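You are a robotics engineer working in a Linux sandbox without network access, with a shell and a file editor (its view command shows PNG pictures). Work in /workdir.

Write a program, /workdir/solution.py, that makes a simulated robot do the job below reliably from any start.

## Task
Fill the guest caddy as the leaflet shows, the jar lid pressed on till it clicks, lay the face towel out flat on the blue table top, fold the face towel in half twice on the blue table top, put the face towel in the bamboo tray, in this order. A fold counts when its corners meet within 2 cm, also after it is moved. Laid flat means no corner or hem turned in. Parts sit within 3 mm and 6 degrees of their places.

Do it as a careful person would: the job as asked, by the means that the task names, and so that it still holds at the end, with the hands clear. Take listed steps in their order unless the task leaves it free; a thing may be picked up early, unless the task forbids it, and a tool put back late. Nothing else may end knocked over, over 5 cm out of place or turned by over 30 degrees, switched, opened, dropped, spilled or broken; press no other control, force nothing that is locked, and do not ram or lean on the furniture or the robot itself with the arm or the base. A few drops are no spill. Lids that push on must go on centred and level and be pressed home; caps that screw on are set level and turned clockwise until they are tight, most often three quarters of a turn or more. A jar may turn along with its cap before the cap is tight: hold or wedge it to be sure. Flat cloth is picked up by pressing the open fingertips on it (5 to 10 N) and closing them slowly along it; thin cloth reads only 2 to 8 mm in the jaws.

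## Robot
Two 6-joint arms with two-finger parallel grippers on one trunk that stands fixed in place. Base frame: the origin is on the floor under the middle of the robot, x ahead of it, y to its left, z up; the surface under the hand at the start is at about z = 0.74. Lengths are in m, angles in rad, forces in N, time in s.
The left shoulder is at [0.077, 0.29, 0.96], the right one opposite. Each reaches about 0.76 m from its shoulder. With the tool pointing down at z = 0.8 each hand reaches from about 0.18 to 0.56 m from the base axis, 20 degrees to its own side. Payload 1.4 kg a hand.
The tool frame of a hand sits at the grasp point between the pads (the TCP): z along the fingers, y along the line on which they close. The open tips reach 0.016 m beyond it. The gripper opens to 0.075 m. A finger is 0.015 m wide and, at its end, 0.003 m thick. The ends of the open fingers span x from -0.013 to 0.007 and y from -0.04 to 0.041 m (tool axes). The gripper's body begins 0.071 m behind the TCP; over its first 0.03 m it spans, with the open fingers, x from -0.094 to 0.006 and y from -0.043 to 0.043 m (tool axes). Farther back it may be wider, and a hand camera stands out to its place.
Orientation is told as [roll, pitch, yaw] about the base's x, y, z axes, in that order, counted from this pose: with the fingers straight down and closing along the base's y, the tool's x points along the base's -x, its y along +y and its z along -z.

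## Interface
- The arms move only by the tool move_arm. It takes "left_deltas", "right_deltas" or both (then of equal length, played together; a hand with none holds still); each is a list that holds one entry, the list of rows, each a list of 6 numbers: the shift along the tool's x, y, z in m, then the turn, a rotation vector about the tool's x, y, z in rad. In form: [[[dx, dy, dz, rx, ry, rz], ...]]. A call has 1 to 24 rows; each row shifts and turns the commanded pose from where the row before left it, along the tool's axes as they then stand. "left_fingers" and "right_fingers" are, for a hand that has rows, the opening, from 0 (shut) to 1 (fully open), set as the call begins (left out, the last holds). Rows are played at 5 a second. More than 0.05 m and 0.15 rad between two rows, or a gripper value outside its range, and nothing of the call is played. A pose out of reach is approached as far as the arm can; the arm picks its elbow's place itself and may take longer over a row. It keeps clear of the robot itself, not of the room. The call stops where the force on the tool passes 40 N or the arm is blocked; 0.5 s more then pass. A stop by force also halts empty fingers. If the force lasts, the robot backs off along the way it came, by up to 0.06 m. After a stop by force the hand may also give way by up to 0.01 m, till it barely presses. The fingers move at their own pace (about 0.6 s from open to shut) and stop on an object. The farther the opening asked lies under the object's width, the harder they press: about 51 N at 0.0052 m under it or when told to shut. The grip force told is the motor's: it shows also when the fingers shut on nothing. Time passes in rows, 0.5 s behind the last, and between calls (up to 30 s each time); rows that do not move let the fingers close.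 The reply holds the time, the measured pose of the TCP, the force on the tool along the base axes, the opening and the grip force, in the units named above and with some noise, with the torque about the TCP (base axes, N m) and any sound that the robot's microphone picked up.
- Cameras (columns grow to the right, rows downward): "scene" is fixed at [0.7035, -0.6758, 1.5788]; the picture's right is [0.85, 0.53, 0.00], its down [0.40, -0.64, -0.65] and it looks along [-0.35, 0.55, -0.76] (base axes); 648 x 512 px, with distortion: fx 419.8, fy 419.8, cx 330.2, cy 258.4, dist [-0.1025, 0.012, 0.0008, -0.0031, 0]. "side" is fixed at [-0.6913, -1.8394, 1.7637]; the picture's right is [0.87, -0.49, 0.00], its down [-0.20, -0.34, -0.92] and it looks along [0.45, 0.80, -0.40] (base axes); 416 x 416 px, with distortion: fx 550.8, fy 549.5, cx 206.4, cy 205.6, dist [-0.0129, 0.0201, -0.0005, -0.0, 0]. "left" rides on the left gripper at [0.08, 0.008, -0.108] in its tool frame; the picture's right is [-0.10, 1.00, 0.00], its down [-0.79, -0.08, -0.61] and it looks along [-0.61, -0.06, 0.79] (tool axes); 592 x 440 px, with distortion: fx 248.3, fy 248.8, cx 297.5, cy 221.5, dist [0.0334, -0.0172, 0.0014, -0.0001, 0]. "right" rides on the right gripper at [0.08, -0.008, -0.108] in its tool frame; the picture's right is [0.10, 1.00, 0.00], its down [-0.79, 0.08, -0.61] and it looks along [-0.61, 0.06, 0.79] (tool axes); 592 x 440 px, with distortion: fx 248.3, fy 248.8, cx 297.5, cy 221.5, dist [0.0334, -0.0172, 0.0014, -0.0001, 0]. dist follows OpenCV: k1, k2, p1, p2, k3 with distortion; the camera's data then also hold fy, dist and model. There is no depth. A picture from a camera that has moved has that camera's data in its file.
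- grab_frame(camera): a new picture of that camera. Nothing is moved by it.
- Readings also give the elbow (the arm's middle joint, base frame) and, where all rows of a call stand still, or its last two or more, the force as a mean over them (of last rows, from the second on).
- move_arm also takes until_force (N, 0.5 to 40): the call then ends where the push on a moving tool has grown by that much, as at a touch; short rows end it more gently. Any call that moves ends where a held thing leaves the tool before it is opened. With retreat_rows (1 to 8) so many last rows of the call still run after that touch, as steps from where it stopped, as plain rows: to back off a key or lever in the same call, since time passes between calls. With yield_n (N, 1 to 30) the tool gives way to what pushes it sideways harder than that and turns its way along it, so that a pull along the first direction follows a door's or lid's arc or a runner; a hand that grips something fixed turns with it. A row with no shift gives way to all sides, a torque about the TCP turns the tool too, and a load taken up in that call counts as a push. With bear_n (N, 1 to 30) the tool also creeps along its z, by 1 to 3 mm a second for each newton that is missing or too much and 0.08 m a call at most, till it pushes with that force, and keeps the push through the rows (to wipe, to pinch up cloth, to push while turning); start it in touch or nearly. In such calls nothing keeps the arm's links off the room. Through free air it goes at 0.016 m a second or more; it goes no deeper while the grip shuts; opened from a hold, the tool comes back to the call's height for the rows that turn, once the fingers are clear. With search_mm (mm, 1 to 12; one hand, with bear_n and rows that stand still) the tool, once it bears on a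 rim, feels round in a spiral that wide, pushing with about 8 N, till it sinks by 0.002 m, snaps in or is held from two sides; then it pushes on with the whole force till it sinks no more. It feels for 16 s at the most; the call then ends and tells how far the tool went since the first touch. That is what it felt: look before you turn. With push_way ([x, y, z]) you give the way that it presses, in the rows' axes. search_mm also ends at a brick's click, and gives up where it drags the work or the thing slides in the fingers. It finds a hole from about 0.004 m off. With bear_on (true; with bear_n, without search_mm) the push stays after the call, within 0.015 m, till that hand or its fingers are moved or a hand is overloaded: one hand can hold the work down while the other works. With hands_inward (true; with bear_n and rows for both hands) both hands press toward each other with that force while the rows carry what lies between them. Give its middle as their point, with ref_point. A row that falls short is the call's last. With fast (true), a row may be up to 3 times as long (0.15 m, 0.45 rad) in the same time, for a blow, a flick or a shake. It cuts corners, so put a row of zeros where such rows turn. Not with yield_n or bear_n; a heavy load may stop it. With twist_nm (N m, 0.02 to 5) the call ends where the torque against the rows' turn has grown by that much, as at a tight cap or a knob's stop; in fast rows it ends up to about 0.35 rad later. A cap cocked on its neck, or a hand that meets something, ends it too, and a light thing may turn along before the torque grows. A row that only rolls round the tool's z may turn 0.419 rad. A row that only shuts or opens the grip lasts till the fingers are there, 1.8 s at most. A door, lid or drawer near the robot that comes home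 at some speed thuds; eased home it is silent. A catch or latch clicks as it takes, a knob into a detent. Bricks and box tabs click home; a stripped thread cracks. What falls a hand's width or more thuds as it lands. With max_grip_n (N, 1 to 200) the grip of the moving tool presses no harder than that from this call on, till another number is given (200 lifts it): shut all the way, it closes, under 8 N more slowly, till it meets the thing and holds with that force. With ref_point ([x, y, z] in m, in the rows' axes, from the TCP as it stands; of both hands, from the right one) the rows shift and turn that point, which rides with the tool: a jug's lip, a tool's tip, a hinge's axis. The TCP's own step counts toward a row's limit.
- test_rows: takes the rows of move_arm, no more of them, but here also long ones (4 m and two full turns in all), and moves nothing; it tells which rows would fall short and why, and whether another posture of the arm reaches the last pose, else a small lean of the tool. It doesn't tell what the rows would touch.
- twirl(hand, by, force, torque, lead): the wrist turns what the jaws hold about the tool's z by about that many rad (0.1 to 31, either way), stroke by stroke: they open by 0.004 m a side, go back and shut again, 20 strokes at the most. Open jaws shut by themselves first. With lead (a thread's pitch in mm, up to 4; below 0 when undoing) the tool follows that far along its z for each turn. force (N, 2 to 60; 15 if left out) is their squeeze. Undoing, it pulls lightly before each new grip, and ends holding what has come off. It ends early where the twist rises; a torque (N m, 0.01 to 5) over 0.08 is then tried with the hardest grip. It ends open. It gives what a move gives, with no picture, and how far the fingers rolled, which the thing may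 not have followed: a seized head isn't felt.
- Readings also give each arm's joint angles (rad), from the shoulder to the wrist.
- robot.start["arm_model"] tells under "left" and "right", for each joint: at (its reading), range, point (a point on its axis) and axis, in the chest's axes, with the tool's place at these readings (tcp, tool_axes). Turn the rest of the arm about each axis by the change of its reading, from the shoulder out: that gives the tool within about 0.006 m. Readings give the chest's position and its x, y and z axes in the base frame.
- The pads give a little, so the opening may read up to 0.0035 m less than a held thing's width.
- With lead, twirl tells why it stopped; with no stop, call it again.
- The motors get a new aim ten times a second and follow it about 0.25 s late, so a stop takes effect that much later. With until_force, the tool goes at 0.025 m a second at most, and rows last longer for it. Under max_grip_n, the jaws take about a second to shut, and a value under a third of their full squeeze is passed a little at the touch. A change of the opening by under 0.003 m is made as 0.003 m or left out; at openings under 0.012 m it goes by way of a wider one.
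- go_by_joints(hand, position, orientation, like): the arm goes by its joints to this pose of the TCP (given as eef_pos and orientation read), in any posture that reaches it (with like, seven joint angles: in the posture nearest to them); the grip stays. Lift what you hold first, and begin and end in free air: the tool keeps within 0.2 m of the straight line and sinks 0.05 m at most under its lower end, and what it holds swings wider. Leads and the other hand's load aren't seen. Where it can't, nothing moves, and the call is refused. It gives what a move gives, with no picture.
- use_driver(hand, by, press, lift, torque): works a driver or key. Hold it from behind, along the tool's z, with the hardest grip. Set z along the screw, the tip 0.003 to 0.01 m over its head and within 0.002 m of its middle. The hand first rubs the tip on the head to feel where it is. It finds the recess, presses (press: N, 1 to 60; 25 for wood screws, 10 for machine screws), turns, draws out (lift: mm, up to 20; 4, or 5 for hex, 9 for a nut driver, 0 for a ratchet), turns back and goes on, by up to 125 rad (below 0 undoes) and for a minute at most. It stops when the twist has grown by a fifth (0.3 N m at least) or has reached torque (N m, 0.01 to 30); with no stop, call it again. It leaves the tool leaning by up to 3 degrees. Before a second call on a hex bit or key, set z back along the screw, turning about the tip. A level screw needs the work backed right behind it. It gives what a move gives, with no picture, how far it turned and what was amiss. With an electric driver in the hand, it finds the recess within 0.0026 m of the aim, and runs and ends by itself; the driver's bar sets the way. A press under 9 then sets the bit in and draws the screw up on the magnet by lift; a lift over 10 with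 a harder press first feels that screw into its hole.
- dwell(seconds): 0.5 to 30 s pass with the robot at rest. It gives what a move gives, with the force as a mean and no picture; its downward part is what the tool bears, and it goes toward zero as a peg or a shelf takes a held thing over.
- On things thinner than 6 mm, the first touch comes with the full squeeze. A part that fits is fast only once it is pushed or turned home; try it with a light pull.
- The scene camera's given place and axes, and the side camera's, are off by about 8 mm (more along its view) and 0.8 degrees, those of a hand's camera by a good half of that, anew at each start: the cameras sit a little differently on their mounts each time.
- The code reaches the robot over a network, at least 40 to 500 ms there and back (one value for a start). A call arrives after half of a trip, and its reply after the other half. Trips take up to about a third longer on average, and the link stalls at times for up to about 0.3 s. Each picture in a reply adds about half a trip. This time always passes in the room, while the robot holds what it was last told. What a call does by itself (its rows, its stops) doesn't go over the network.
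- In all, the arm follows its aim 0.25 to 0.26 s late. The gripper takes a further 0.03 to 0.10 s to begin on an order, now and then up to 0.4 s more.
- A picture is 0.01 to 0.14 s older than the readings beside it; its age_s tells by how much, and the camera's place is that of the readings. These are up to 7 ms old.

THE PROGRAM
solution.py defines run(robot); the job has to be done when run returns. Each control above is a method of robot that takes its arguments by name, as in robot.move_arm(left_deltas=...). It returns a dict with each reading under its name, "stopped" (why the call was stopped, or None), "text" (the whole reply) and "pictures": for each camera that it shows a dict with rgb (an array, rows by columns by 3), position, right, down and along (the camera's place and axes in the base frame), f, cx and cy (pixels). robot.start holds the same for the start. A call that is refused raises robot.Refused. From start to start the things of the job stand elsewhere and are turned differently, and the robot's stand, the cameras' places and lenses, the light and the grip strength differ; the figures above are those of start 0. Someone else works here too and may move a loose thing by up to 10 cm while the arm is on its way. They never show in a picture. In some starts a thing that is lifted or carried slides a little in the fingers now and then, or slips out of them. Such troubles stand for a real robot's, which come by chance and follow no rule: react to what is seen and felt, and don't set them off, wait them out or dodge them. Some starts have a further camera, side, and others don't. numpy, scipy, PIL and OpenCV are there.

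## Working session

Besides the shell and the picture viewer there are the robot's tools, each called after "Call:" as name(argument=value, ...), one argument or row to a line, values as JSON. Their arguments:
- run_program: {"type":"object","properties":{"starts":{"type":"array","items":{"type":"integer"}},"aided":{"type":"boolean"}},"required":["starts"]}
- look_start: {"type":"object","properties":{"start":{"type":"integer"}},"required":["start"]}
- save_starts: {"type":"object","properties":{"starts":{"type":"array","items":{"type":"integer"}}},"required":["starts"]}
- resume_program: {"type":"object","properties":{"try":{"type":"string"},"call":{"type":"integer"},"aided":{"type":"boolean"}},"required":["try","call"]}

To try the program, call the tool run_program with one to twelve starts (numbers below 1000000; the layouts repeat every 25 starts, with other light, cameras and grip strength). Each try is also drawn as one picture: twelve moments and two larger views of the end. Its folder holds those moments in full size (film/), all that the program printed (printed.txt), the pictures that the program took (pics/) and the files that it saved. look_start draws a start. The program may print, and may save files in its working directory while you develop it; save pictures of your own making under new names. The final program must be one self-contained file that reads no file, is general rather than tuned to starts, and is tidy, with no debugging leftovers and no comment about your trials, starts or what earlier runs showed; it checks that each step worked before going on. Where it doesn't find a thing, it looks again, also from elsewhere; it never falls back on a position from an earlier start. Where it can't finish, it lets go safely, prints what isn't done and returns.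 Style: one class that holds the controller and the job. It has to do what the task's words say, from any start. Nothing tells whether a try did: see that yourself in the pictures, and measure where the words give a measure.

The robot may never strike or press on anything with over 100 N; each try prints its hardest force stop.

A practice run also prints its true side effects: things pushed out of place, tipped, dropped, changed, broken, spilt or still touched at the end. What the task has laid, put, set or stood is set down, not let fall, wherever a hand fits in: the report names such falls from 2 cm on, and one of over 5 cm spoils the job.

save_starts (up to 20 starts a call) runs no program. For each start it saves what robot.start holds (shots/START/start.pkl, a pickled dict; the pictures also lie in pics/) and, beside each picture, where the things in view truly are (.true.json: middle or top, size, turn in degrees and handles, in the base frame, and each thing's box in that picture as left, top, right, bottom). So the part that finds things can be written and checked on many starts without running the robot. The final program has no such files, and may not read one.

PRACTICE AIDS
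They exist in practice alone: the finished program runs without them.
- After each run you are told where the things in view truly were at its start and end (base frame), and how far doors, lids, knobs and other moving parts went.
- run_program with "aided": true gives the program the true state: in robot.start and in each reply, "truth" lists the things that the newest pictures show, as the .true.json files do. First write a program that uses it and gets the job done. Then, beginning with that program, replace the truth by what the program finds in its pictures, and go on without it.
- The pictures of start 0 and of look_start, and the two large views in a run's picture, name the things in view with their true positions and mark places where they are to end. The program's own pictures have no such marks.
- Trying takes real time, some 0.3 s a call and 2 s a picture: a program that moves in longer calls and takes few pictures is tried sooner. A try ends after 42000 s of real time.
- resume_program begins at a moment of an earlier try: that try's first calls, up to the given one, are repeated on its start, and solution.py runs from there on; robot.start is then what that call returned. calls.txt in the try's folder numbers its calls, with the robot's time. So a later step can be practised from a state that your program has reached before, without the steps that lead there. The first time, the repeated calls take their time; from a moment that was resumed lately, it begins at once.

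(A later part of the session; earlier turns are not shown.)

View /workdir/dev/view/a.png

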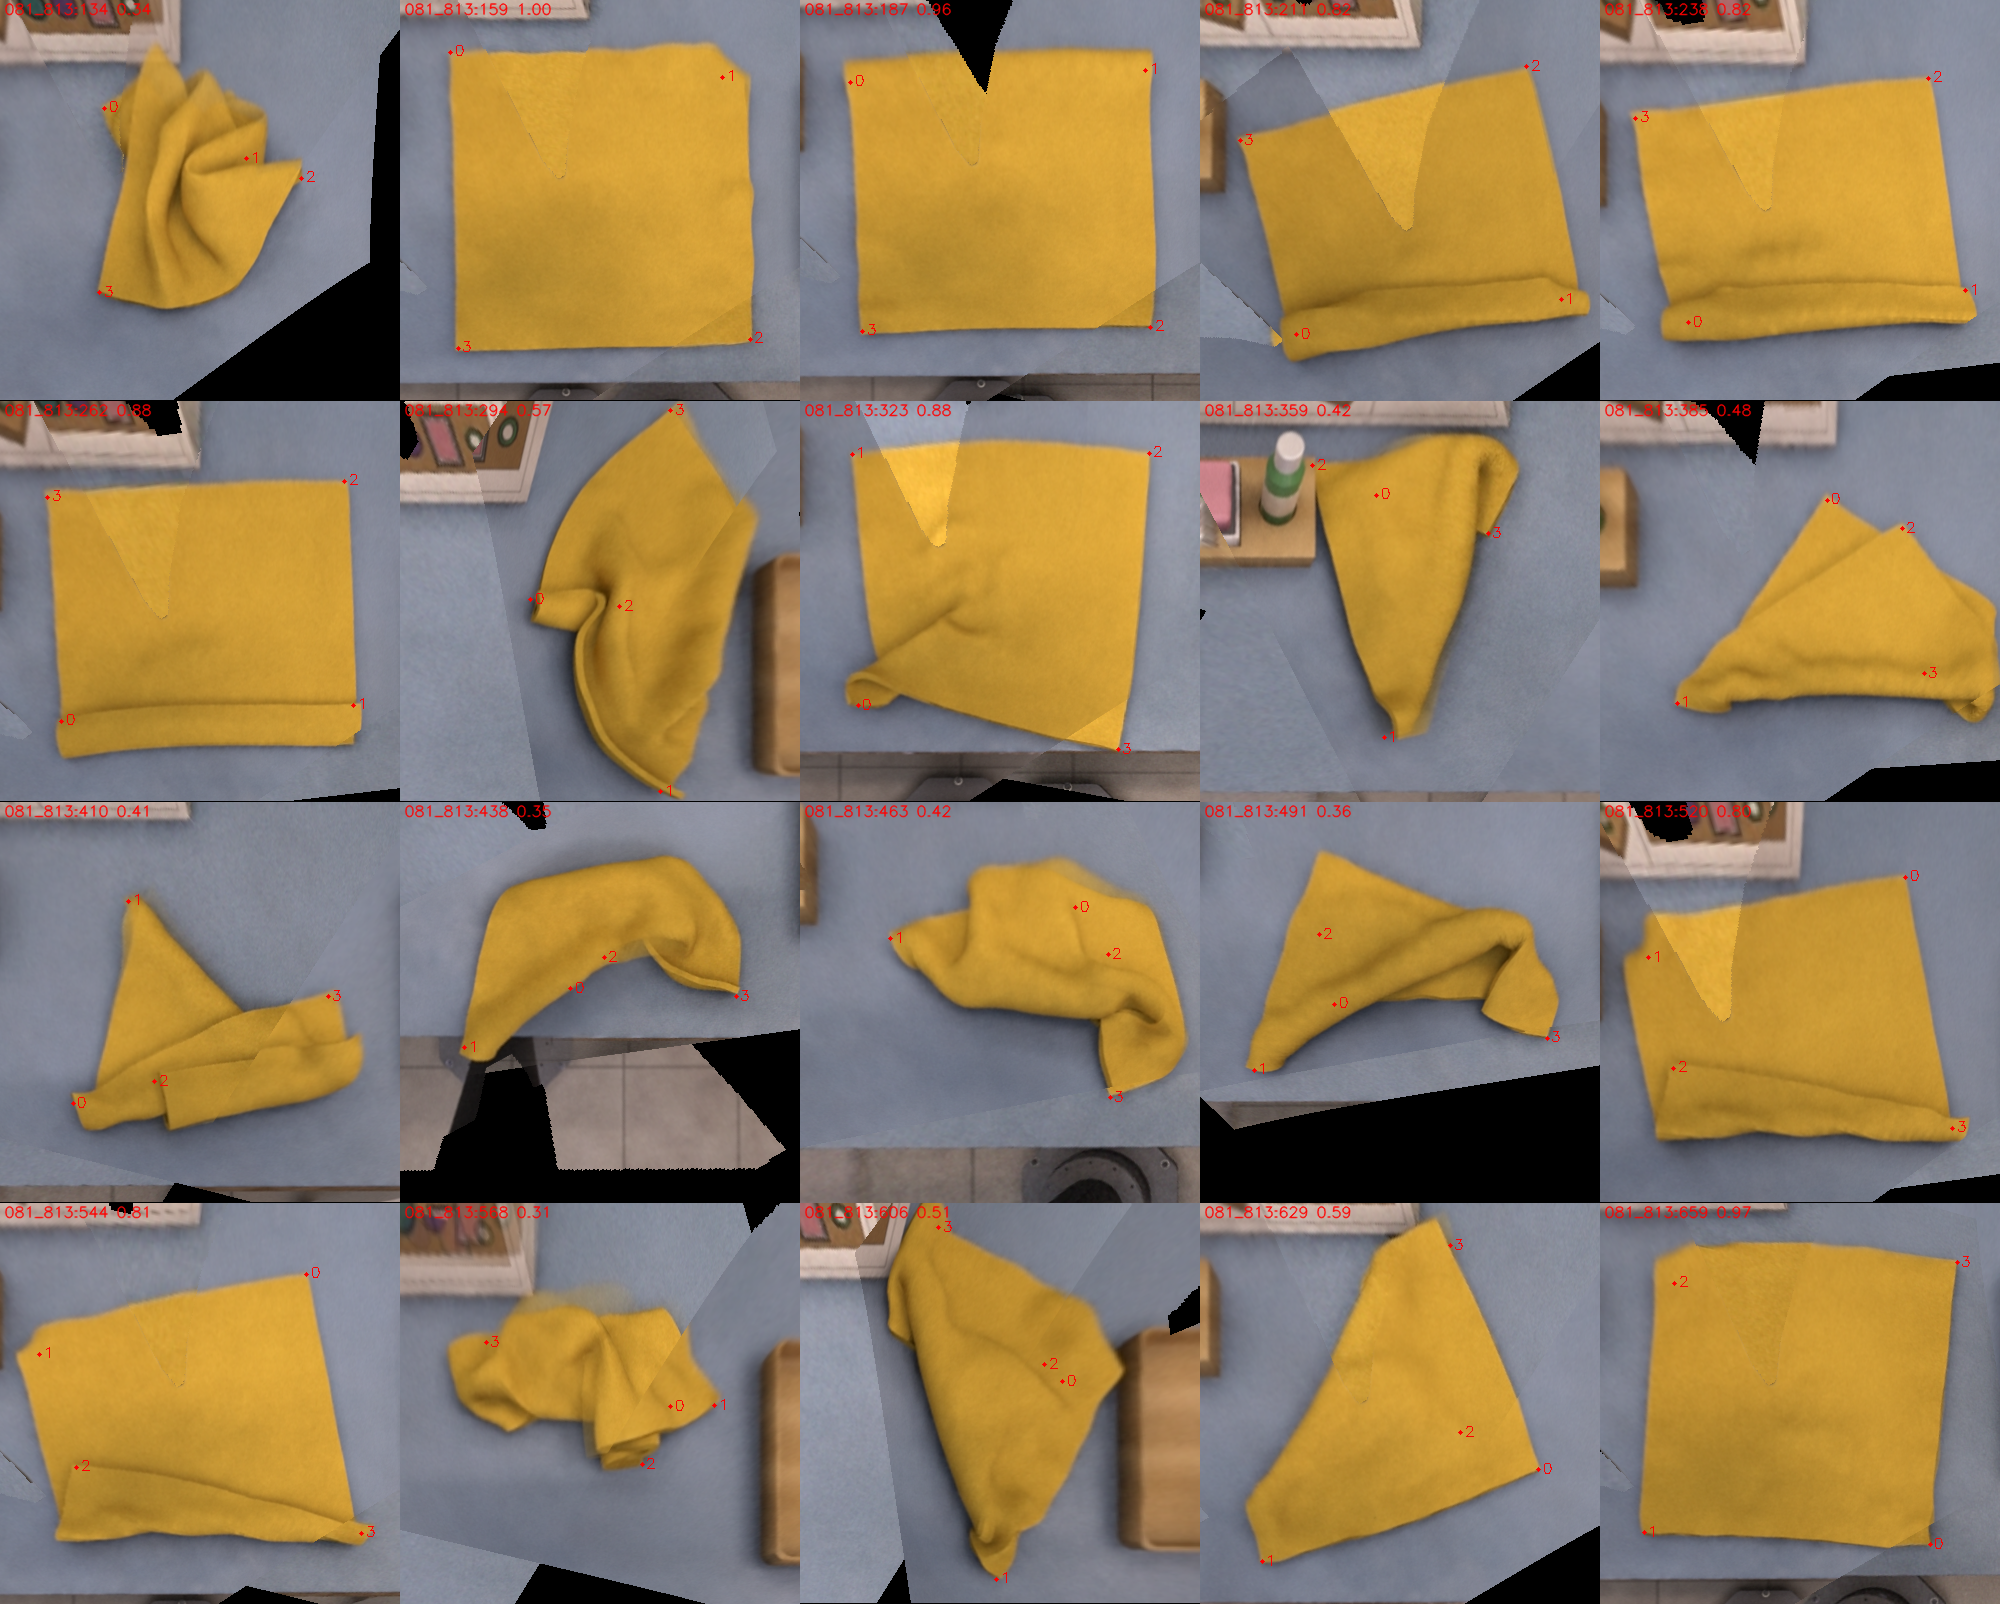

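```bash
cd /workdir; wc -l src/*.py; cat src/70_towel.py
```

```text
    29 src/00_head.py
   139 src/10_geom.py
   117 src/20_shapes.py
   318 src/30_vision.py
   260 src/35_cloth.py
   123 src/37_body.py
   219 src/50_core.py
   130 src/55_move.py
   138 src/57_plan.py
   133 src/60_find.py
   329 src/65_parts.py
   559 src/70_towel.py
    30 src/90_job.py
  2524 total

    # ------------------------------------------------------------------------ handling cloth

    def see_towel(self, points, z=CLOTH):
        """The towel's whole outline, from as many places as that takes; it is expected at points."""
        views, cloth = [], None
        for hand in ("right", "left") * 3:
            wider = points + 0.02 * unit(points - points.mean(0))
            self.park(OTHER[hand])
            self.travel({hand: self.vantage(hand, np.insert(wider, 2, TABLE, 1))}, OPENING)
            views.append(self.look(hand))
            cloth = cloth_outline(views, z)
            if cloth is None:
                points = self.towel_place() + [0.03, 0.15 * (len(views) % 3 - 1)]
            elif cloth.seen.mean() < 0.985:
                beyond = cloth.points[~cloth.seen][::5]
                points = np.vstack([beyond + 0.02 * unit(beyond - cloth.middle), cloth.points[::60]])
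            elif len(views) < 2 and all(neat_corners(cloth, lie) is None for lie in (FLAT, HALF, QUARTER)):
                points = cloth.points[::20]
            else:
                break
        if cloth is None:
            raise Trouble("cannot find the towel")
        low, high = cloth.points.min(0), cloth.points.max(0)
        self.heap = solid(at((low + high) / 2, TABLE), np.eye(3), (*(high - low) / 2, 0.04))
        return cloth

    def table_edge(self):
        return self.table_front or self.things["tray"].p[0] - SHAPES["tray"].size[0]

    def towel_place(self):
        """Corners of the freest square for the flat towel: near left, near right, far right and
        far left."""
        solids, best = self.solids(), (-np.inf, None)
        columns = [Record(**{**vars(box), "half": box.half + 0.1 * UP}) for box in solids]
        square = TOWEL * SQUARE
        sheet = block(square[1:3, 0] + [0.0, DRAG / 2], square[2:, 1], (0.0, 0.0), 0.02)
        camera = block((-0.025, 0.045), (0.21, 0.26), (0.075, 0.075))   # as the left side is taken
        shoulders = np.array([self.arms[hand].points[0, :2] for hand in HANDS + HANDS[::-1]])
        front = max(self.table_edge() + 0.01, STAND.half[0] + 0.03)
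        wanted = [0.025 if box is self.leaflet else 0.02 + 1.3 * box.half[2] for box in solids]
        for x, y, yaw in product(front + np.arange(0.15, 0.24, 0.005), np.arange(-0.3, 0.15, 0.007),
                                 (0.0, -0.1, 0.1, -0.2)):
            turn = yawed(yaw).T
            corners = square @ turn[:2, :2] + [x, y]
            far = norm(corners - shoulders).max()
            near = corners[:, 0].min()
            value = min(near - front, 0.022) + 0.15 * min(near, 0.28) - 0.4 * max(far - 0.62, 0.0) \
                - 0.01 * far - 0.04 * abs(yaw)
            if value > best[0]:
                room = gaps(sheet @ turn + [x, y, CLOTH], columns)
                value -= (0.4 * np.maximum(wanted - room, 0) + 2 * np.maximum(0.008 - room, 0)).sum()
                value -= 0.5 * max(0.01 - gaps(camera @ turn + [x, y, CLOTH], solids).min(), 0)
                best = max(best, (value, corners), key=lambda option: option[0])
        return best[1]

    def tip(self, hand):
        p, axes = self.pose(hand)
        return p + axes @ TIP

    def attitude(self, hand):
        """Yaw, pitch and roll of a hand."""
        p, axes = self.pose(hand)
        yaw, roll, back = Rotation.from_matrix(axes @ DOWN).as_euler("ZXY")
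        return np.array([self.facing(hand, p, yaw), -back, roll])

    def facing(self, hand, p, yaw):
        """The same yaw, counted within half a turn of the arm's bearing."""
        return self.bearing(hand, p) + wrap(yaw - self.bearing(hand, p))

    def off_tray(self, points):
        """How far each of the points lies outside the tray's rim."""
        tray = self.things["tray"]
        return np.abs((points - tray.p[:2]) @ tray.axes[:2, :2]).max(1) - SHAPES["tray"].size[0]

    def astride_rim(self, pose, opening):
        """Whether the tray's rim would be between the ends of the open fingers, or under one."""
        p, axes = pose
        off = self.off_tray((p + axes @ TIP + np.outer([-0.5, 0.5], opening * axes[:, 1]))[:, :2])
        return off.min() < 0.007 and off.max() > -0.017

    def spot(self, hand, corners, tip, yaw, roll=0.0, opening=PINCH, pitches=PITCHES, but=()):
        """The fingers' ends at a place by some corners, the hand as upright as can be; or None."""
        yaw = self.facing(hand, tip, yaw)
        for pitch in sorted(pitches, key=abs):
            pose = tip_at(tip, tool_axes(yaw, pitch, roll))
            if not self.astride_rim(pose, opening + 0.008) \
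                    and self.room(hand, pose, opening, 0.04, self.solids(*but)) > 0.006:
                return Record(corners=[Record(**vars(corner)) for corner in corners], tip=tip,
                              attitude=np.array([yaw, pitch, roll]),
                              choices=(yaw, roll, opening, pitches, but),
                              cost=abs(pitch) + 0.1 * abs(yaw - self.bearing(hand, tip)))
        return None

    def aloft(self, hand, tips, attitudes):
        """Poses with the fingers' ends at the tips, leaning where the arm needs it."""
        def pose(i, lean):
            across = turned_left(unit(tips[i][:2] - self.arms[hand].points[0, :2]))
            return tip_at(tips[i], rot(-lean * at(across, 0.0)) @ tool_axes(*attitudes[i]))

        def least_lean(i):
            leans = sorted(np.arange(-0.6, 1.5, 0.1), key=abs)
            for solids in (self.solids("tray"), []):
                for lean in leans:
                    if self.room(hand, pose(i, lean), 0.01, 0.0, solids) > 0.005:
                        return lean
            return 0.0

        leans = np.array([least_lean(i) for i in range(len(tips))])
        slope = 0.1 * np.abs(np.arange(len(tips))[:, None] - np.arange(len(tips)))
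        leans = np.maximum((leans - slope).max(1), 0.0) + np.minimum((leans + slope).min(1), 0.0)
        return [pose(i, lean) for i, lean in enumerate(leans)]

    def carry(self, lines, attitudes, step, **options):
        """Takes the fingers' ends along lines of as many points, in step with each other, while
        each hand turns evenly to an attitude."""
        lines = {hand: np.array([self.tip(hand), *line]) for hand, line in lines.items()}
        turns = {hand: (self.attitude(hand), attitudes[hand]) for hand in lines}
        run = np.cumsum([0.0, *np.max([norm(np.diff(line, axis=0)) for line in lines.values()], 0)])
        count = max(run[-1] / step, *(norm(last - first) / 0.12 for first, last in turns.values()))
        shares = np.linspace(0.0, 1.0, int(count) + 2)[1:]
        stop = self.move({hand: self.aloft(
            hand, np.column_stack([np.interp(shares * run[-1], run, values) for values in line.T]),
            turns[hand][0] + np.outer(shares, turns[hand][1] - turns[hand][0]))
            for hand, line in lines.items()}, step=0.07, **options)
        if stop:
            raise Trouble(stop)

    def sight(self, spots, finder, opening=PINCH):
        """Looks at the spots' corners from just above, and moves the spots along with them.  Gives
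        the last view."""
        self.park(*set(HANDS) - set(spots))
        for _ in range(2):
            self.travel({hand: self.aloft(
                hand, [at(np.mean([c.xy + INSET * c.inward for c in spot.corners], 0), CLOTH + 0.055)],
                [spot.attitude * [1, 1, 0]])[0] for hand, spot in spots.items()}, opening)
            moved = 0.0
            for hand, spot in spots.items():
                view, shifts = self.look(hand), []
                for corner in spot.corners:
                    with suppress(Trouble):
                        shifts.append(finder(view, corner) - corner.xy)
                if not shifts:
                    raise Trouble("the towel is not where it was seen")
                agree = norm(shifts[0] - shifts[-1]) < 0.018
                shift = np.mean(shifts, 0) if agree else min(shifts, key=norm)
                spot.tip, moved = spot.tip + at(shift, 0.0), max(moved, norm(shift))
                for corner in spot.corners:
                    corner.xy = corner.xy + shift
                spot.attitude = (self.spot(hand, spot.corners, spot.tip, *spot.choices) or spot).attitude
            if moved < 0.015:
                break
        return view

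    def press_on(self, poses, opening, force, over):
        """Sets open fingers down at poses, from a well found place so high over them."""
        if any(self.astride_rim(pose, opening) for pose in poses.values()):
            raise Trouble("the towel is too close to the tray's rim")
        self.move({hand: [raised(pose, 0.04), raised(pose, over)] for hand, pose in poses.items()},
                  step=0.02, fingers=dict.fromkeys(poses, opening))
        for hand, pose in poses.items():
            self.settle(hand, raised(pose, over), 0.0015, 2)
        stop = self.move({hand: [pose] for hand, pose in poses.items()}, step=0.008, press=force,
                         rest=1)
        if stop:
            raise Trouble(stop)

    def holds_cloth(self, hand, layers=1):
        return SQUEEZED[layers] < self.reading[hand + "_opening"] < 0.026

    def pinch(self, spots, finder=near_corner, tries=3, opening=PINCH):
        """Presses the open fingers on the cloth and shuts them; after a miss, farther in."""
        for _ in range(tries):
            self.sight(spots, finder, opening)
            poses = {hand: pose_of(spot) for hand, spot in spots.items()}
            self.press_on(poses, opening, 6.0, 0.03)
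            self.grip(dict.fromkeys(spots, 0.0), max_grip_n=50.0)
            self.move({hand: [raised(pose, 0.015)] for hand, pose in poses.items()}, step=0.01)
            spots = {hand: spot for hand, spot in spots.items() if not self.holds_cloth(hand)}
            if not spots:
                return
            self.withdraw(spots)
            for spot in spots.values():
                spot.tip = spot.tip + at(0.006 * np.mean([c.inward for c in spot.corners], 0), 0.0)
        raise Trouble("missed the towel")

    def scoop(self, corner, inward, along, layers):
        """The right hand takes all layers at an edge, so far along it from a corner.  It leans, so
        that one finger slides under them from outside as the other comes down on them.  Gives the
        hand's yaw and pitch, and the way from the corner to the fingers."""
        hand, stages = "right", SCOOPS[layers]
        sign = np.sign(wrap(heading(inward) - self.bearing(hand, corner.xy + along)))
        yaw = heading(sign * inward) - np.pi / 2

        def pose_in(stage, pitch):
            _, roll, depth, height = stage
            return tip_at(at(corner.xy + along + depth * inward, TABLE + height),
                          tool_axes(yaw, pitch, sign * roll))

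        pitches = [pitch for pitch in PITCHES
                   if self.reaches(hand, raised(pose_in(stages[-1], pitch), -0.02), opening=0.03)]
        opening, roll, depth, height = stages[0]
        spot = self.spot(hand, [corner], at(corner.xy + along + depth * inward, TABLE + height),
                         yaw, sign * roll, opening, pitches, ["tray"])
        if spot is None:
            raise Trouble("no way to take the towel's edge")
        self.sight({hand: spot}, partial(square_corner, z=TABLE + 0.002 + layers * LAYER / 2), OPENING)
        self.press_on({hand: pose_of(spot)}, opening, 7.0, 0.004 + layers * LAYER)
        corner = spot.corners[0]
        for stage in stages[1:]:
            q = reach(self.true_arm(hand), *pose_in(stage, spot.attitude[1]))[0]
            way = q + self.give(hand, q, -7.0 * UP) - self.aims[hand]
            shares = [0.5, 1.0, 1.0] if stage[0] else [0.4, 0.8, 1.0, 1.0, 1.0]
            stop = self.play({hand: self.aims[hand] + np.outer(shares, way)}, {hand: stage[0]},
                             max_grip_n=50.0)
            if stop and SLIPPED not in stop:   # loose cloth may come and go between open fingers
                break
        if stop or not self.holds_cloth(hand, layers):
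            self.let_slip({hand: -stage[2] * inward}, 0.8 * opening)
            raise Trouble(stop or "missed a layer of the towel")
        return spot.attitude[:2], self.tip(hand)[:2] - corner.xy

    def let_slip(self, outwards, opening=0.03):
        """Opens the fingers a little and draws them off the cloth, so far outwards and then up."""
        self.grip(dict.fromkeys(outwards, opening), rows=2)
        self.carry({hand: [self.tip(hand) + at(share * way, rise)
                           for share, rise in ((0.45, 0.003), (1.0, 0.015), (1.3, 0.06))]
                    for hand, way in outwards.items()},
                   {hand: self.attitude(hand) for hand in outwards}, 0.009)

    def withdraw(self, hands):
        """Opens the fingers and lifts the hands clear of the cloth."""
        self.grip(dict.fromkeys(hands, PINCH), rows=2)
        self.move({hand: [self.lifted(hand, self.pose(hand), 0.84)] for hand in hands}, step=0.02)

    def safely_on_table(self, square, hands):
        """The square; but farther from the table's edge where the hands hold several layers, for the
        towel then hangs doubled and spreads out beyond them."""
        if all(self.reading[hand + "_opening"] < 0.0048 for hand in hands):
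            return square
        return square + [max(0.0, self.table_edge() + 0.085 - square[:, 0].min()), 0.0]

    def put_cloth_down(self, square, ends=HANDS):
        """Draws out over the square what still hangs from the hands, and lets go of it; ends
        tells which hand goes to the near left corner and which to the near right."""
        hanging = [hand for hand in HANDS if self.holds_cloth(hand) and self.tip(hand)[2] > TABLE + 0.04]
        lines, ahead = {}, unit(square[3] - square[0])
        for hand, corner in zip(ends, corners_of(self.safely_on_table(square, hanging))):
            # Cloth that hangs from one corner is drawn on the slant, which squares one of its hems.
            way, most = (ahead, 0.24) if len(hanging) > 1 else (1.13 * corner.inward - 0.2 * ahead, 0.34)
            xy, z = corner.xy + 0.04 * corner.inward, self.tip(hand)[2]
            far = next((far for far in np.arange(min(z - TABLE, most), 0.0, -0.02)
                        if norm(xy + far * way - self.arms[hand].points[0, :2]) < 0.68), 0.0)
            lines[hand] = [at(xy + far * way, z), at(xy, TABLE + 0.02)]
        with suppress(Trouble):
            if hanging:
                self.carry({hand: lines[hand] for hand in hanging},
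                           {hand: self.attitude(hand) * [1, 0, 0] for hand in hanging}, 0.02)
< truncated lines 274-328 >
...doubt + 0.4 * plan_cost(plan) < best[0]:
                best = hem.doubt + 0.4 * plan_cost(plan), plan
        return best[1]

    def lay(self, plan, square):
        """Lifts the towel by a hem till it hangs, and draws it out on the table towards the robot."""
        takes, puts = ({hand: getattr(plan[hand], end) for hand in HANDS} for end in ("take", "put"))
        ahead = unit(square[3] - square[0])
        lengths = {hand: (square[3] - puts[hand].tip[:2]) @ ahead for hand in HANDS}
        self.pinch(takes)
        shift = (self.safely_on_table(square, HANDS) - square)[0]

        def over(hand, far, height):
            return at(puts[hand].tip[:2] + shift + far * ahead, TABLE + height)

        beyond = next((far for far in np.arange(DRAG + 0.025, -0.03, -0.01) if all(
            norm((over(hand, lengths[hand] + far, 0.0) - self.arms[hand].points[0])[:2]) < 0.695
            for hand in HANDS)), -0.03)
        lines = swung([self.tip(hand) for hand in HANDS], [over(hand, 0.12, 0.0) for hand in HANDS],
                      (0.0, 0.3, 0.65, 1.0))
        tops = {hand: np.array([(self.bearing(hand, over(hand, 0.3, 0.0)) + 2 * put.attitude[0]) / 3,
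                                0.0, 0.0]) for hand, put in puts.items()}
        self.carry({hand: [*map(at, line, TABLE + np.array([0.06, 0.11, 0.15, 0.19])),
                           over(hand, 0.2, 0.33), over(hand, lengths[hand] + beyond, 0.31)]
                    for hand, line in zip(HANDS, lines)}, tops, 0.025, rest=6)
        self.carry({hand: [over(hand, *station) for station in (
            (length + beyond, length + 0.025), (length + beyond - 0.005, length + 0.01),
            (length + beyond - 0.105, length - 0.035), (0.05, 0.04), (0.02, 0.02), (0.0, 0.015))]
            for hand, length in lengths.items()}, {hand: puts[hand].attitude for hand in HANDS}, 0.02)
        self.let_slip({hand: put.outward for hand, put in puts.items()})

    def tug(self, corners, square, height, inset=INSET + 0.004, end=None):
        """Lifts the towel so high by the first of the corners that a hand can take, and draws it
        to an end of the square's near side, by default that hand's own.  Gives that hand."""
        for corner in corners:
            hands = sorted(HANDS, key=lambda hand: norm(self.arms[hand].points[0, :2] - corner.xy))
            takes = [(take.cost + TWISTS[twist] + hands.index(hand), hand, take)
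                     for hand, twist in product(hands, TWISTS)
                     if (take := self.take_spot(hand, corner, twist, inset, ["tray"]))]
            if takes:
                _, hand, take = min(takes, key=lambda option: option[0])
                self.tried.append(corner.xy)
                self.pinch({hand: take})
                xy, middle = self.tip(hand)[:2], square.mean(0)
                yaw = self.bearing(hand, middle) if height > 0.1 else take.attitude[0]
                self.carry({hand: [at(xy + share * height * (middle - xy), TABLE + rise * height)
                                   for share, rise in ((0.8, 0.4), (2.0, 1.0))]},
                           {hand: np.array([yaw, 0.0, 0.0])}, 0.025)
                self.put_cloth_down(square + [inset - INSET, 0.0], HANDS[::1 if end in (None, hand) else -1])
                return hand
        raise Trouble("no way to take the towel")

    def times_tried(self, xy):
        return sum(norm(xy - place) < 0.04 for place in self.tried)

    def shake_out(self, cloth, square, avoided, inset=INSET + 0.004):
        """Lets the towel hang from a corner that lies far from a place, and draws it out anew."""
        corners = cloth_corners(cloth) + [Record(xy=xy, inward=unit(cloth.middle - xy), doubt=3.0)
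                                          for xy in cloth.points[::80]]
        corners.sort(key=lambda c: c.doubt + 2 * self.times_tried(c.xy) - 10 * norm(c.xy - avoided))
        self.tried = [self.tip(self.tug(corners, square, 0.36, inset))[:2]]

    def spread_out(self, cloth, square):
        """One step towards a flat towel: lays it out by a hem, draws in a hem that is too far off,
        or shakes it out by the end that trailed, which is a true corner as a rule."""
        share, found = cloth.area / TOWEL ** 2, hems(cloth)
        for hem in found:   # what has left the towel far from flat was rather a crease than a hem
            hem.doubt += self.times_tried(hem.middle) * np.interp(share, [0.8, 0.93], [2.1, 0.25])
        found.sort(key=lambda hem: hem.doubt)
        near = [hem for hem in found[:2] if hem.doubt < 2.0
                and unit(hem.ends[1].xy - hem.ends[0].xy) @ unit(square[1] - square[0]) > 0.5]
        plan = self.best_lay(found, square)
        if plan:
            self.tried.append(np.mean([plan[hand].take.corners[0].xy for hand in HANDS], 0))
            self.lay(plan, square)
            self.tried += 2 * [square[:2].mean(0)]
        elif near:
            self.tried.append(near[0].middle)
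            hand, corner = max(zip(HANDS, near[0].ends),
                               key=lambda end: norm(self.arms[end[0]].points[0, :2] - end[1].xy))
            self.tug([corner], square, 0.05, end=hand)
        elif len(self.tried) > 2 and share < 0.56:   # it lies doubled
            self.shake_out(cloth, square, self.tried[-1], DEEP)
        else:
            self.shake_out(cloth, square, self.tried[-1] if self.tried else cloth.middle)

    # ------------------------------------------------------------------------ folding the towel

    def crease_place(self, square):
        """The middle of the first crease and the way from there to the hems: close to the tray,
        and turned where the right hand needs that to get round the left end."""
        rim = self.things["tray"].p[1] + SHAPES["tray"].size[1]
        ahead = yawed(np.clip(2.5 * (rim + 0.34), 0.0, 0.3))[:2, 0]
        corner = [max(square[:2, 0].min(), STAND.half[0] + 0.15) + TOWEL * ahead[1],
                  max(rim + 0.045 - 0.075 * ahead[1], -0.36)]
        return corner + TOWEL / 2 * turned_left(ahead), ahead

    def side_spot(self, hand, near, far, inward):
        """Where a hand draws up a ridge across the middle of the side between two corners."""
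        middle, away = (near.xy + far.xy) / 2, unit(far.xy - near.xy)
        ends = [Record(xy=middle + sign * 0.151 * away, inward=end.inward)
                for sign, end in ((-1, near), (1, far))]
        for inset, twist in SIDE_HOLDS:
            spot = self.spot(hand, ends, at(middle + inset * inward + 0.002 * away, CLOTH),
                             heading(inward) + twist, pitches=(0.3, 0.45, 0.6, 0.7))
            if spot:
                return spot
        raise Trouble("no way to take the towel's side")

    def fold_once(self, flat, square):
        """Both hands lift the towel by the middles of its sides and lay it down doubled, its
        crease towards the robot.  Gives the corners where it is to be expected."""
        corners, across = corners_of(flat), leftwards(flat)
        spots = {"left": self.side_spot("left", corners[0], corners[3], -across),
                 "right": self.side_spot("right", corners[1], corners[2], across)}
        self.pinch(spots, square_corner, 1, 0.04)
        if any(self.reading[hand + "_opening"] > 0.0065 for hand in HANDS):
            raise Trouble("the towel is pleated between the fingers")
        tips = np.array([self.tip(hand)[:2] for hand in HANDS])
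        span, skew = norm(tips[0] - tips[1]), unit(flat[2] + flat[3] - flat[0] - flat[1]) @ across
        tips = tips.mean(0) + (tips - tips.mean(0)) @ yawed(skew)[:2, :2].T
        crease, ahead = self.crease_place(square)
        left = turned_left(ahead)

        def along(*stations):
            return {hand: [at(crease + SIDE[hand] * span / 2 * left + far * ahead, TABLE + height)
                           for far, height in stations] for hand in HANDS}

        def leaning(roll):
            return {hand: np.array([heading(ahead) - SIDE[hand] * np.pi / 2, spot.attitude[1],
                                    SIDE[hand] * roll]) for hand, spot in spots.items()}

        lines = swung(tips, [line[0] for line in along((0.235, 0.0)).values()],
                      (0.0, 0.0, 0.3, 0.65, 1.0))
        self.carry({hand: [*map(at, line, TABLE + np.array([0.06, 0.15, 0.165, 0.165, 0.165]))]
                    for hand, line in zip(HANDS, lines)}, leaning(0.2), 0.015, rest=6)
        self.carry(along((0.225, 0.15), (0.155, 0.118), (0.118, 0.1)), leaning(0.55), 0.012)
        self.carry(along((0.058, 0.045), (0.03, 0.024), (0.005, 0.016)), leaning(0.7), 0.012)
        self.let_slip({hand: -0.025 * ahead + SIDE[hand] * 0.012 * left for hand in HANDS})
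        return crease + TOWEL / 2 * np.array([left, -left, ahead - left, ahead + left])

    def fold_again(self, half, square):
        """The right hand turns the left half of the doubled towel over onto the right half."""
        hand, left = "right", unit(half[3] - half[2])
        ahead = -turned_left(left)
        attitude, grip = self.scoop(corners_of(half)[3], -left, -ALONG * ahead, 2)
        goal, start = Record(xy=half[2], inward=unit(left - ahead)), self.tip(hand)
        # Jaws that stand wider hold the edge in a pleat, which runs out as they let go.
        short = np.interp(self.reading[hand + "_opening"], [0.0048, 0.0075], [0.018, 0.032])

        def arc(shares):
            end = at(start[:2] + ((goal.xy - start[:2]) @ left + short) * left, TABLE + 0.02)
            return [start + share * (end - start) + 0.095 * np.sin(np.pi * share) * UP
                    for share in shares]

        def leaning(roll):
            return {hand: np.array([*attitude, roll])}

        put_roll = next((roll for roll in np.arange(0.85, 0.35, -0.1) if self.room(
            hand, tip_at(arc([1.0])[0], tool_axes(*leaning(roll)[hand])), 0.024, 0.0,
            self.solids()) > 0.003), 0.35)
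        self.carry({hand: arc(np.linspace(0.05, 0.5, 10))}, leaning(0.25), 0.015)
        goal.xy = square_corner(self.look(hand), goal, HALF.level)
        self.carry({hand: arc(np.linspace(0.55, 1.0, 10))}, leaning(put_roll), 0.012)
        self.settle(hand, tip_at(arc([1.0])[0], tool_axes(*leaning(put_roll)[hand])), 0.002, 2)
        self.let_slip({hand: (grip @ left - 0.004) * left}, 0.024)
        return goal.xy + TOWEL / 2 * np.array([left - ahead, -ahead, 0 * ahead, left])

    def layer_gap(self, quarter, lie):
        """How far the corner of the folded towel's top layer is from where its outermost layers
        end.  It never gets as far as they do, for it has to go round them at the fold."""
        quarter = np.roll(quarter, 2 - min(lie.free), 0)
        spot = self.spot("right", [corners_of(quarter)[2]], at(quarter.mean(0), lie.level),
                         heading(leftwards(quarter)) - np.pi / 2, but=["tray"])
        if spot is None:
            raise Trouble("no way to look at the towel's corners")
        view = self.sight({"right": spot}, partial(square_corner, z=lie.level + 0.002), OPENING)
        return norm(top_corner(view, spot.corners[0], lie.level + 0.009) - spot.corners[0].xy)

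    def put_in_tray(self, quarter, square):
        """Lifts the folded towel by its four corners, which keeps them together, and draws it out
        in the tray from the far left to the near right."""
        hand, above = "right", self.things["tray"].p + [-0.07, 0.0, 0.22]
        self.travel({hand: self.lifted(hand, (above, tool_axes(0.0, 0.1)), 0.0)}, OPENING)
        if "tray" not in self.look(hand).landmarks:
            del self.things["tray"]
            self.find(["tray"], [hand])
        tray, corner = self.things["tray"], corners_of(quarter)[2]
        back = yawed(wrap(heading(tray.axes[:, 0]), np.pi / 2) + np.pi / 4)[:2, 0]
        (yaw, pitch), grip = self.scoop(corner, corner.inward, np.zeros(2), 4)
        hanging = DIAGONAL - grip @ corner.inward
        end = tray.p[:2] + (DIAGONAL / 2 - hanging) * back
        self.carry({hand: [self.tip(hand) + at(far * corner.inward, height) for far, height in
                           ((0.02, 0.06), (0.07, hanging + 0.01), (0.09, hanging + 0.07))]},
                   {hand: np.array([yaw, pitch, 0.22])}, 0.015)

        def lead(stations, step, **options):
            if not self.holds_cloth(hand, 4):
                raise Trouble("a layer of the towel has slipped out")
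            self.carry({hand: [at(end + share * hanging * back, TABLE + height)
                               for share, height in stations]},
                       {hand: np.array([heading(back) - np.pi / 2, pitch, 0.3])}, step, **options)

        lead([(1.05, hanging + 0.07)], 0.02, rest=3)
        lead([(1.05, hanging + 0.03), (0.84, 0.92 * hanging), (0.37, 0.48 * hanging), (0.12, 0.035),
              (0.0, 0.027)], 0.012)
        self.let_slip({hand: -0.04 * back}, 0.055)
        return tray.p[:2] + 0.17 * SQUARE

    def in_place(self, cloth, lie, slack):
        """Whether the towel is in the tray when stored, and else wholly on the table."""
        off = self.off_tray(cloth.points)
        if lie is STORED:
            return off.max() < 0.003 + slack
        overhang = (self.table_front or 0.0) - cloth.points[:, 0].min()
        return max(overhang - 0.005, -off.min()) < 4 * slack + 0.01 * (lie is not FLAT)

    def do_towel(self):
        """Looks after each step whether the towel lies as it should.  A step that has left it as it
        was is tried again; where it has come to lie otherwise, all begins anew."""
        lies, steps = (FLAT, HALF, QUARTER, STORED), (self.fold_once, self.fold_again, self.put_in_tray)
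        square = self.towel_place()
        points, done, tries = square + [0.04, 0.0], 0, 0
        for look in range(LOOKS):
            lie, slack = lies[done], 0.0002 * max(look - 0.65 * LOOKS, 0)
            try:
                cloth = self.see_towel(points, lie.level)
                points, corners = cloth.points[::20], neat_corners(cloth, lie, slack)
                tries += 1
                if (corners is not None and self.in_place(cloth, lie, slack) and tries < 5
                        and (not lie.gap or lie.gap[0] < self.layer_gap(corners, lie) < lie.gap[1] + slack)):
                    if lie is STORED:
                        return
                    self.tried = []
                    points = steps[done](corners, square)
                    done, tries = done + 1, 0
                    continue
                points = square = self.towel_place()
                done, tries = 0, 0
                if lie is FLAT:
                    self.spread_out(cloth, square)
                else:   # by the corner at which its layers are free
                    self.shake_out(cloth, square, cloth.middle + [-0.1 if 2 in lie.free else 0.1, 0.1], DEEP)
            except Trouble as trouble:
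                print("Towel:", trouble)
                self.put_cloth_down(square)
        raise Trouble("the towel is not folded and in the tray")
```

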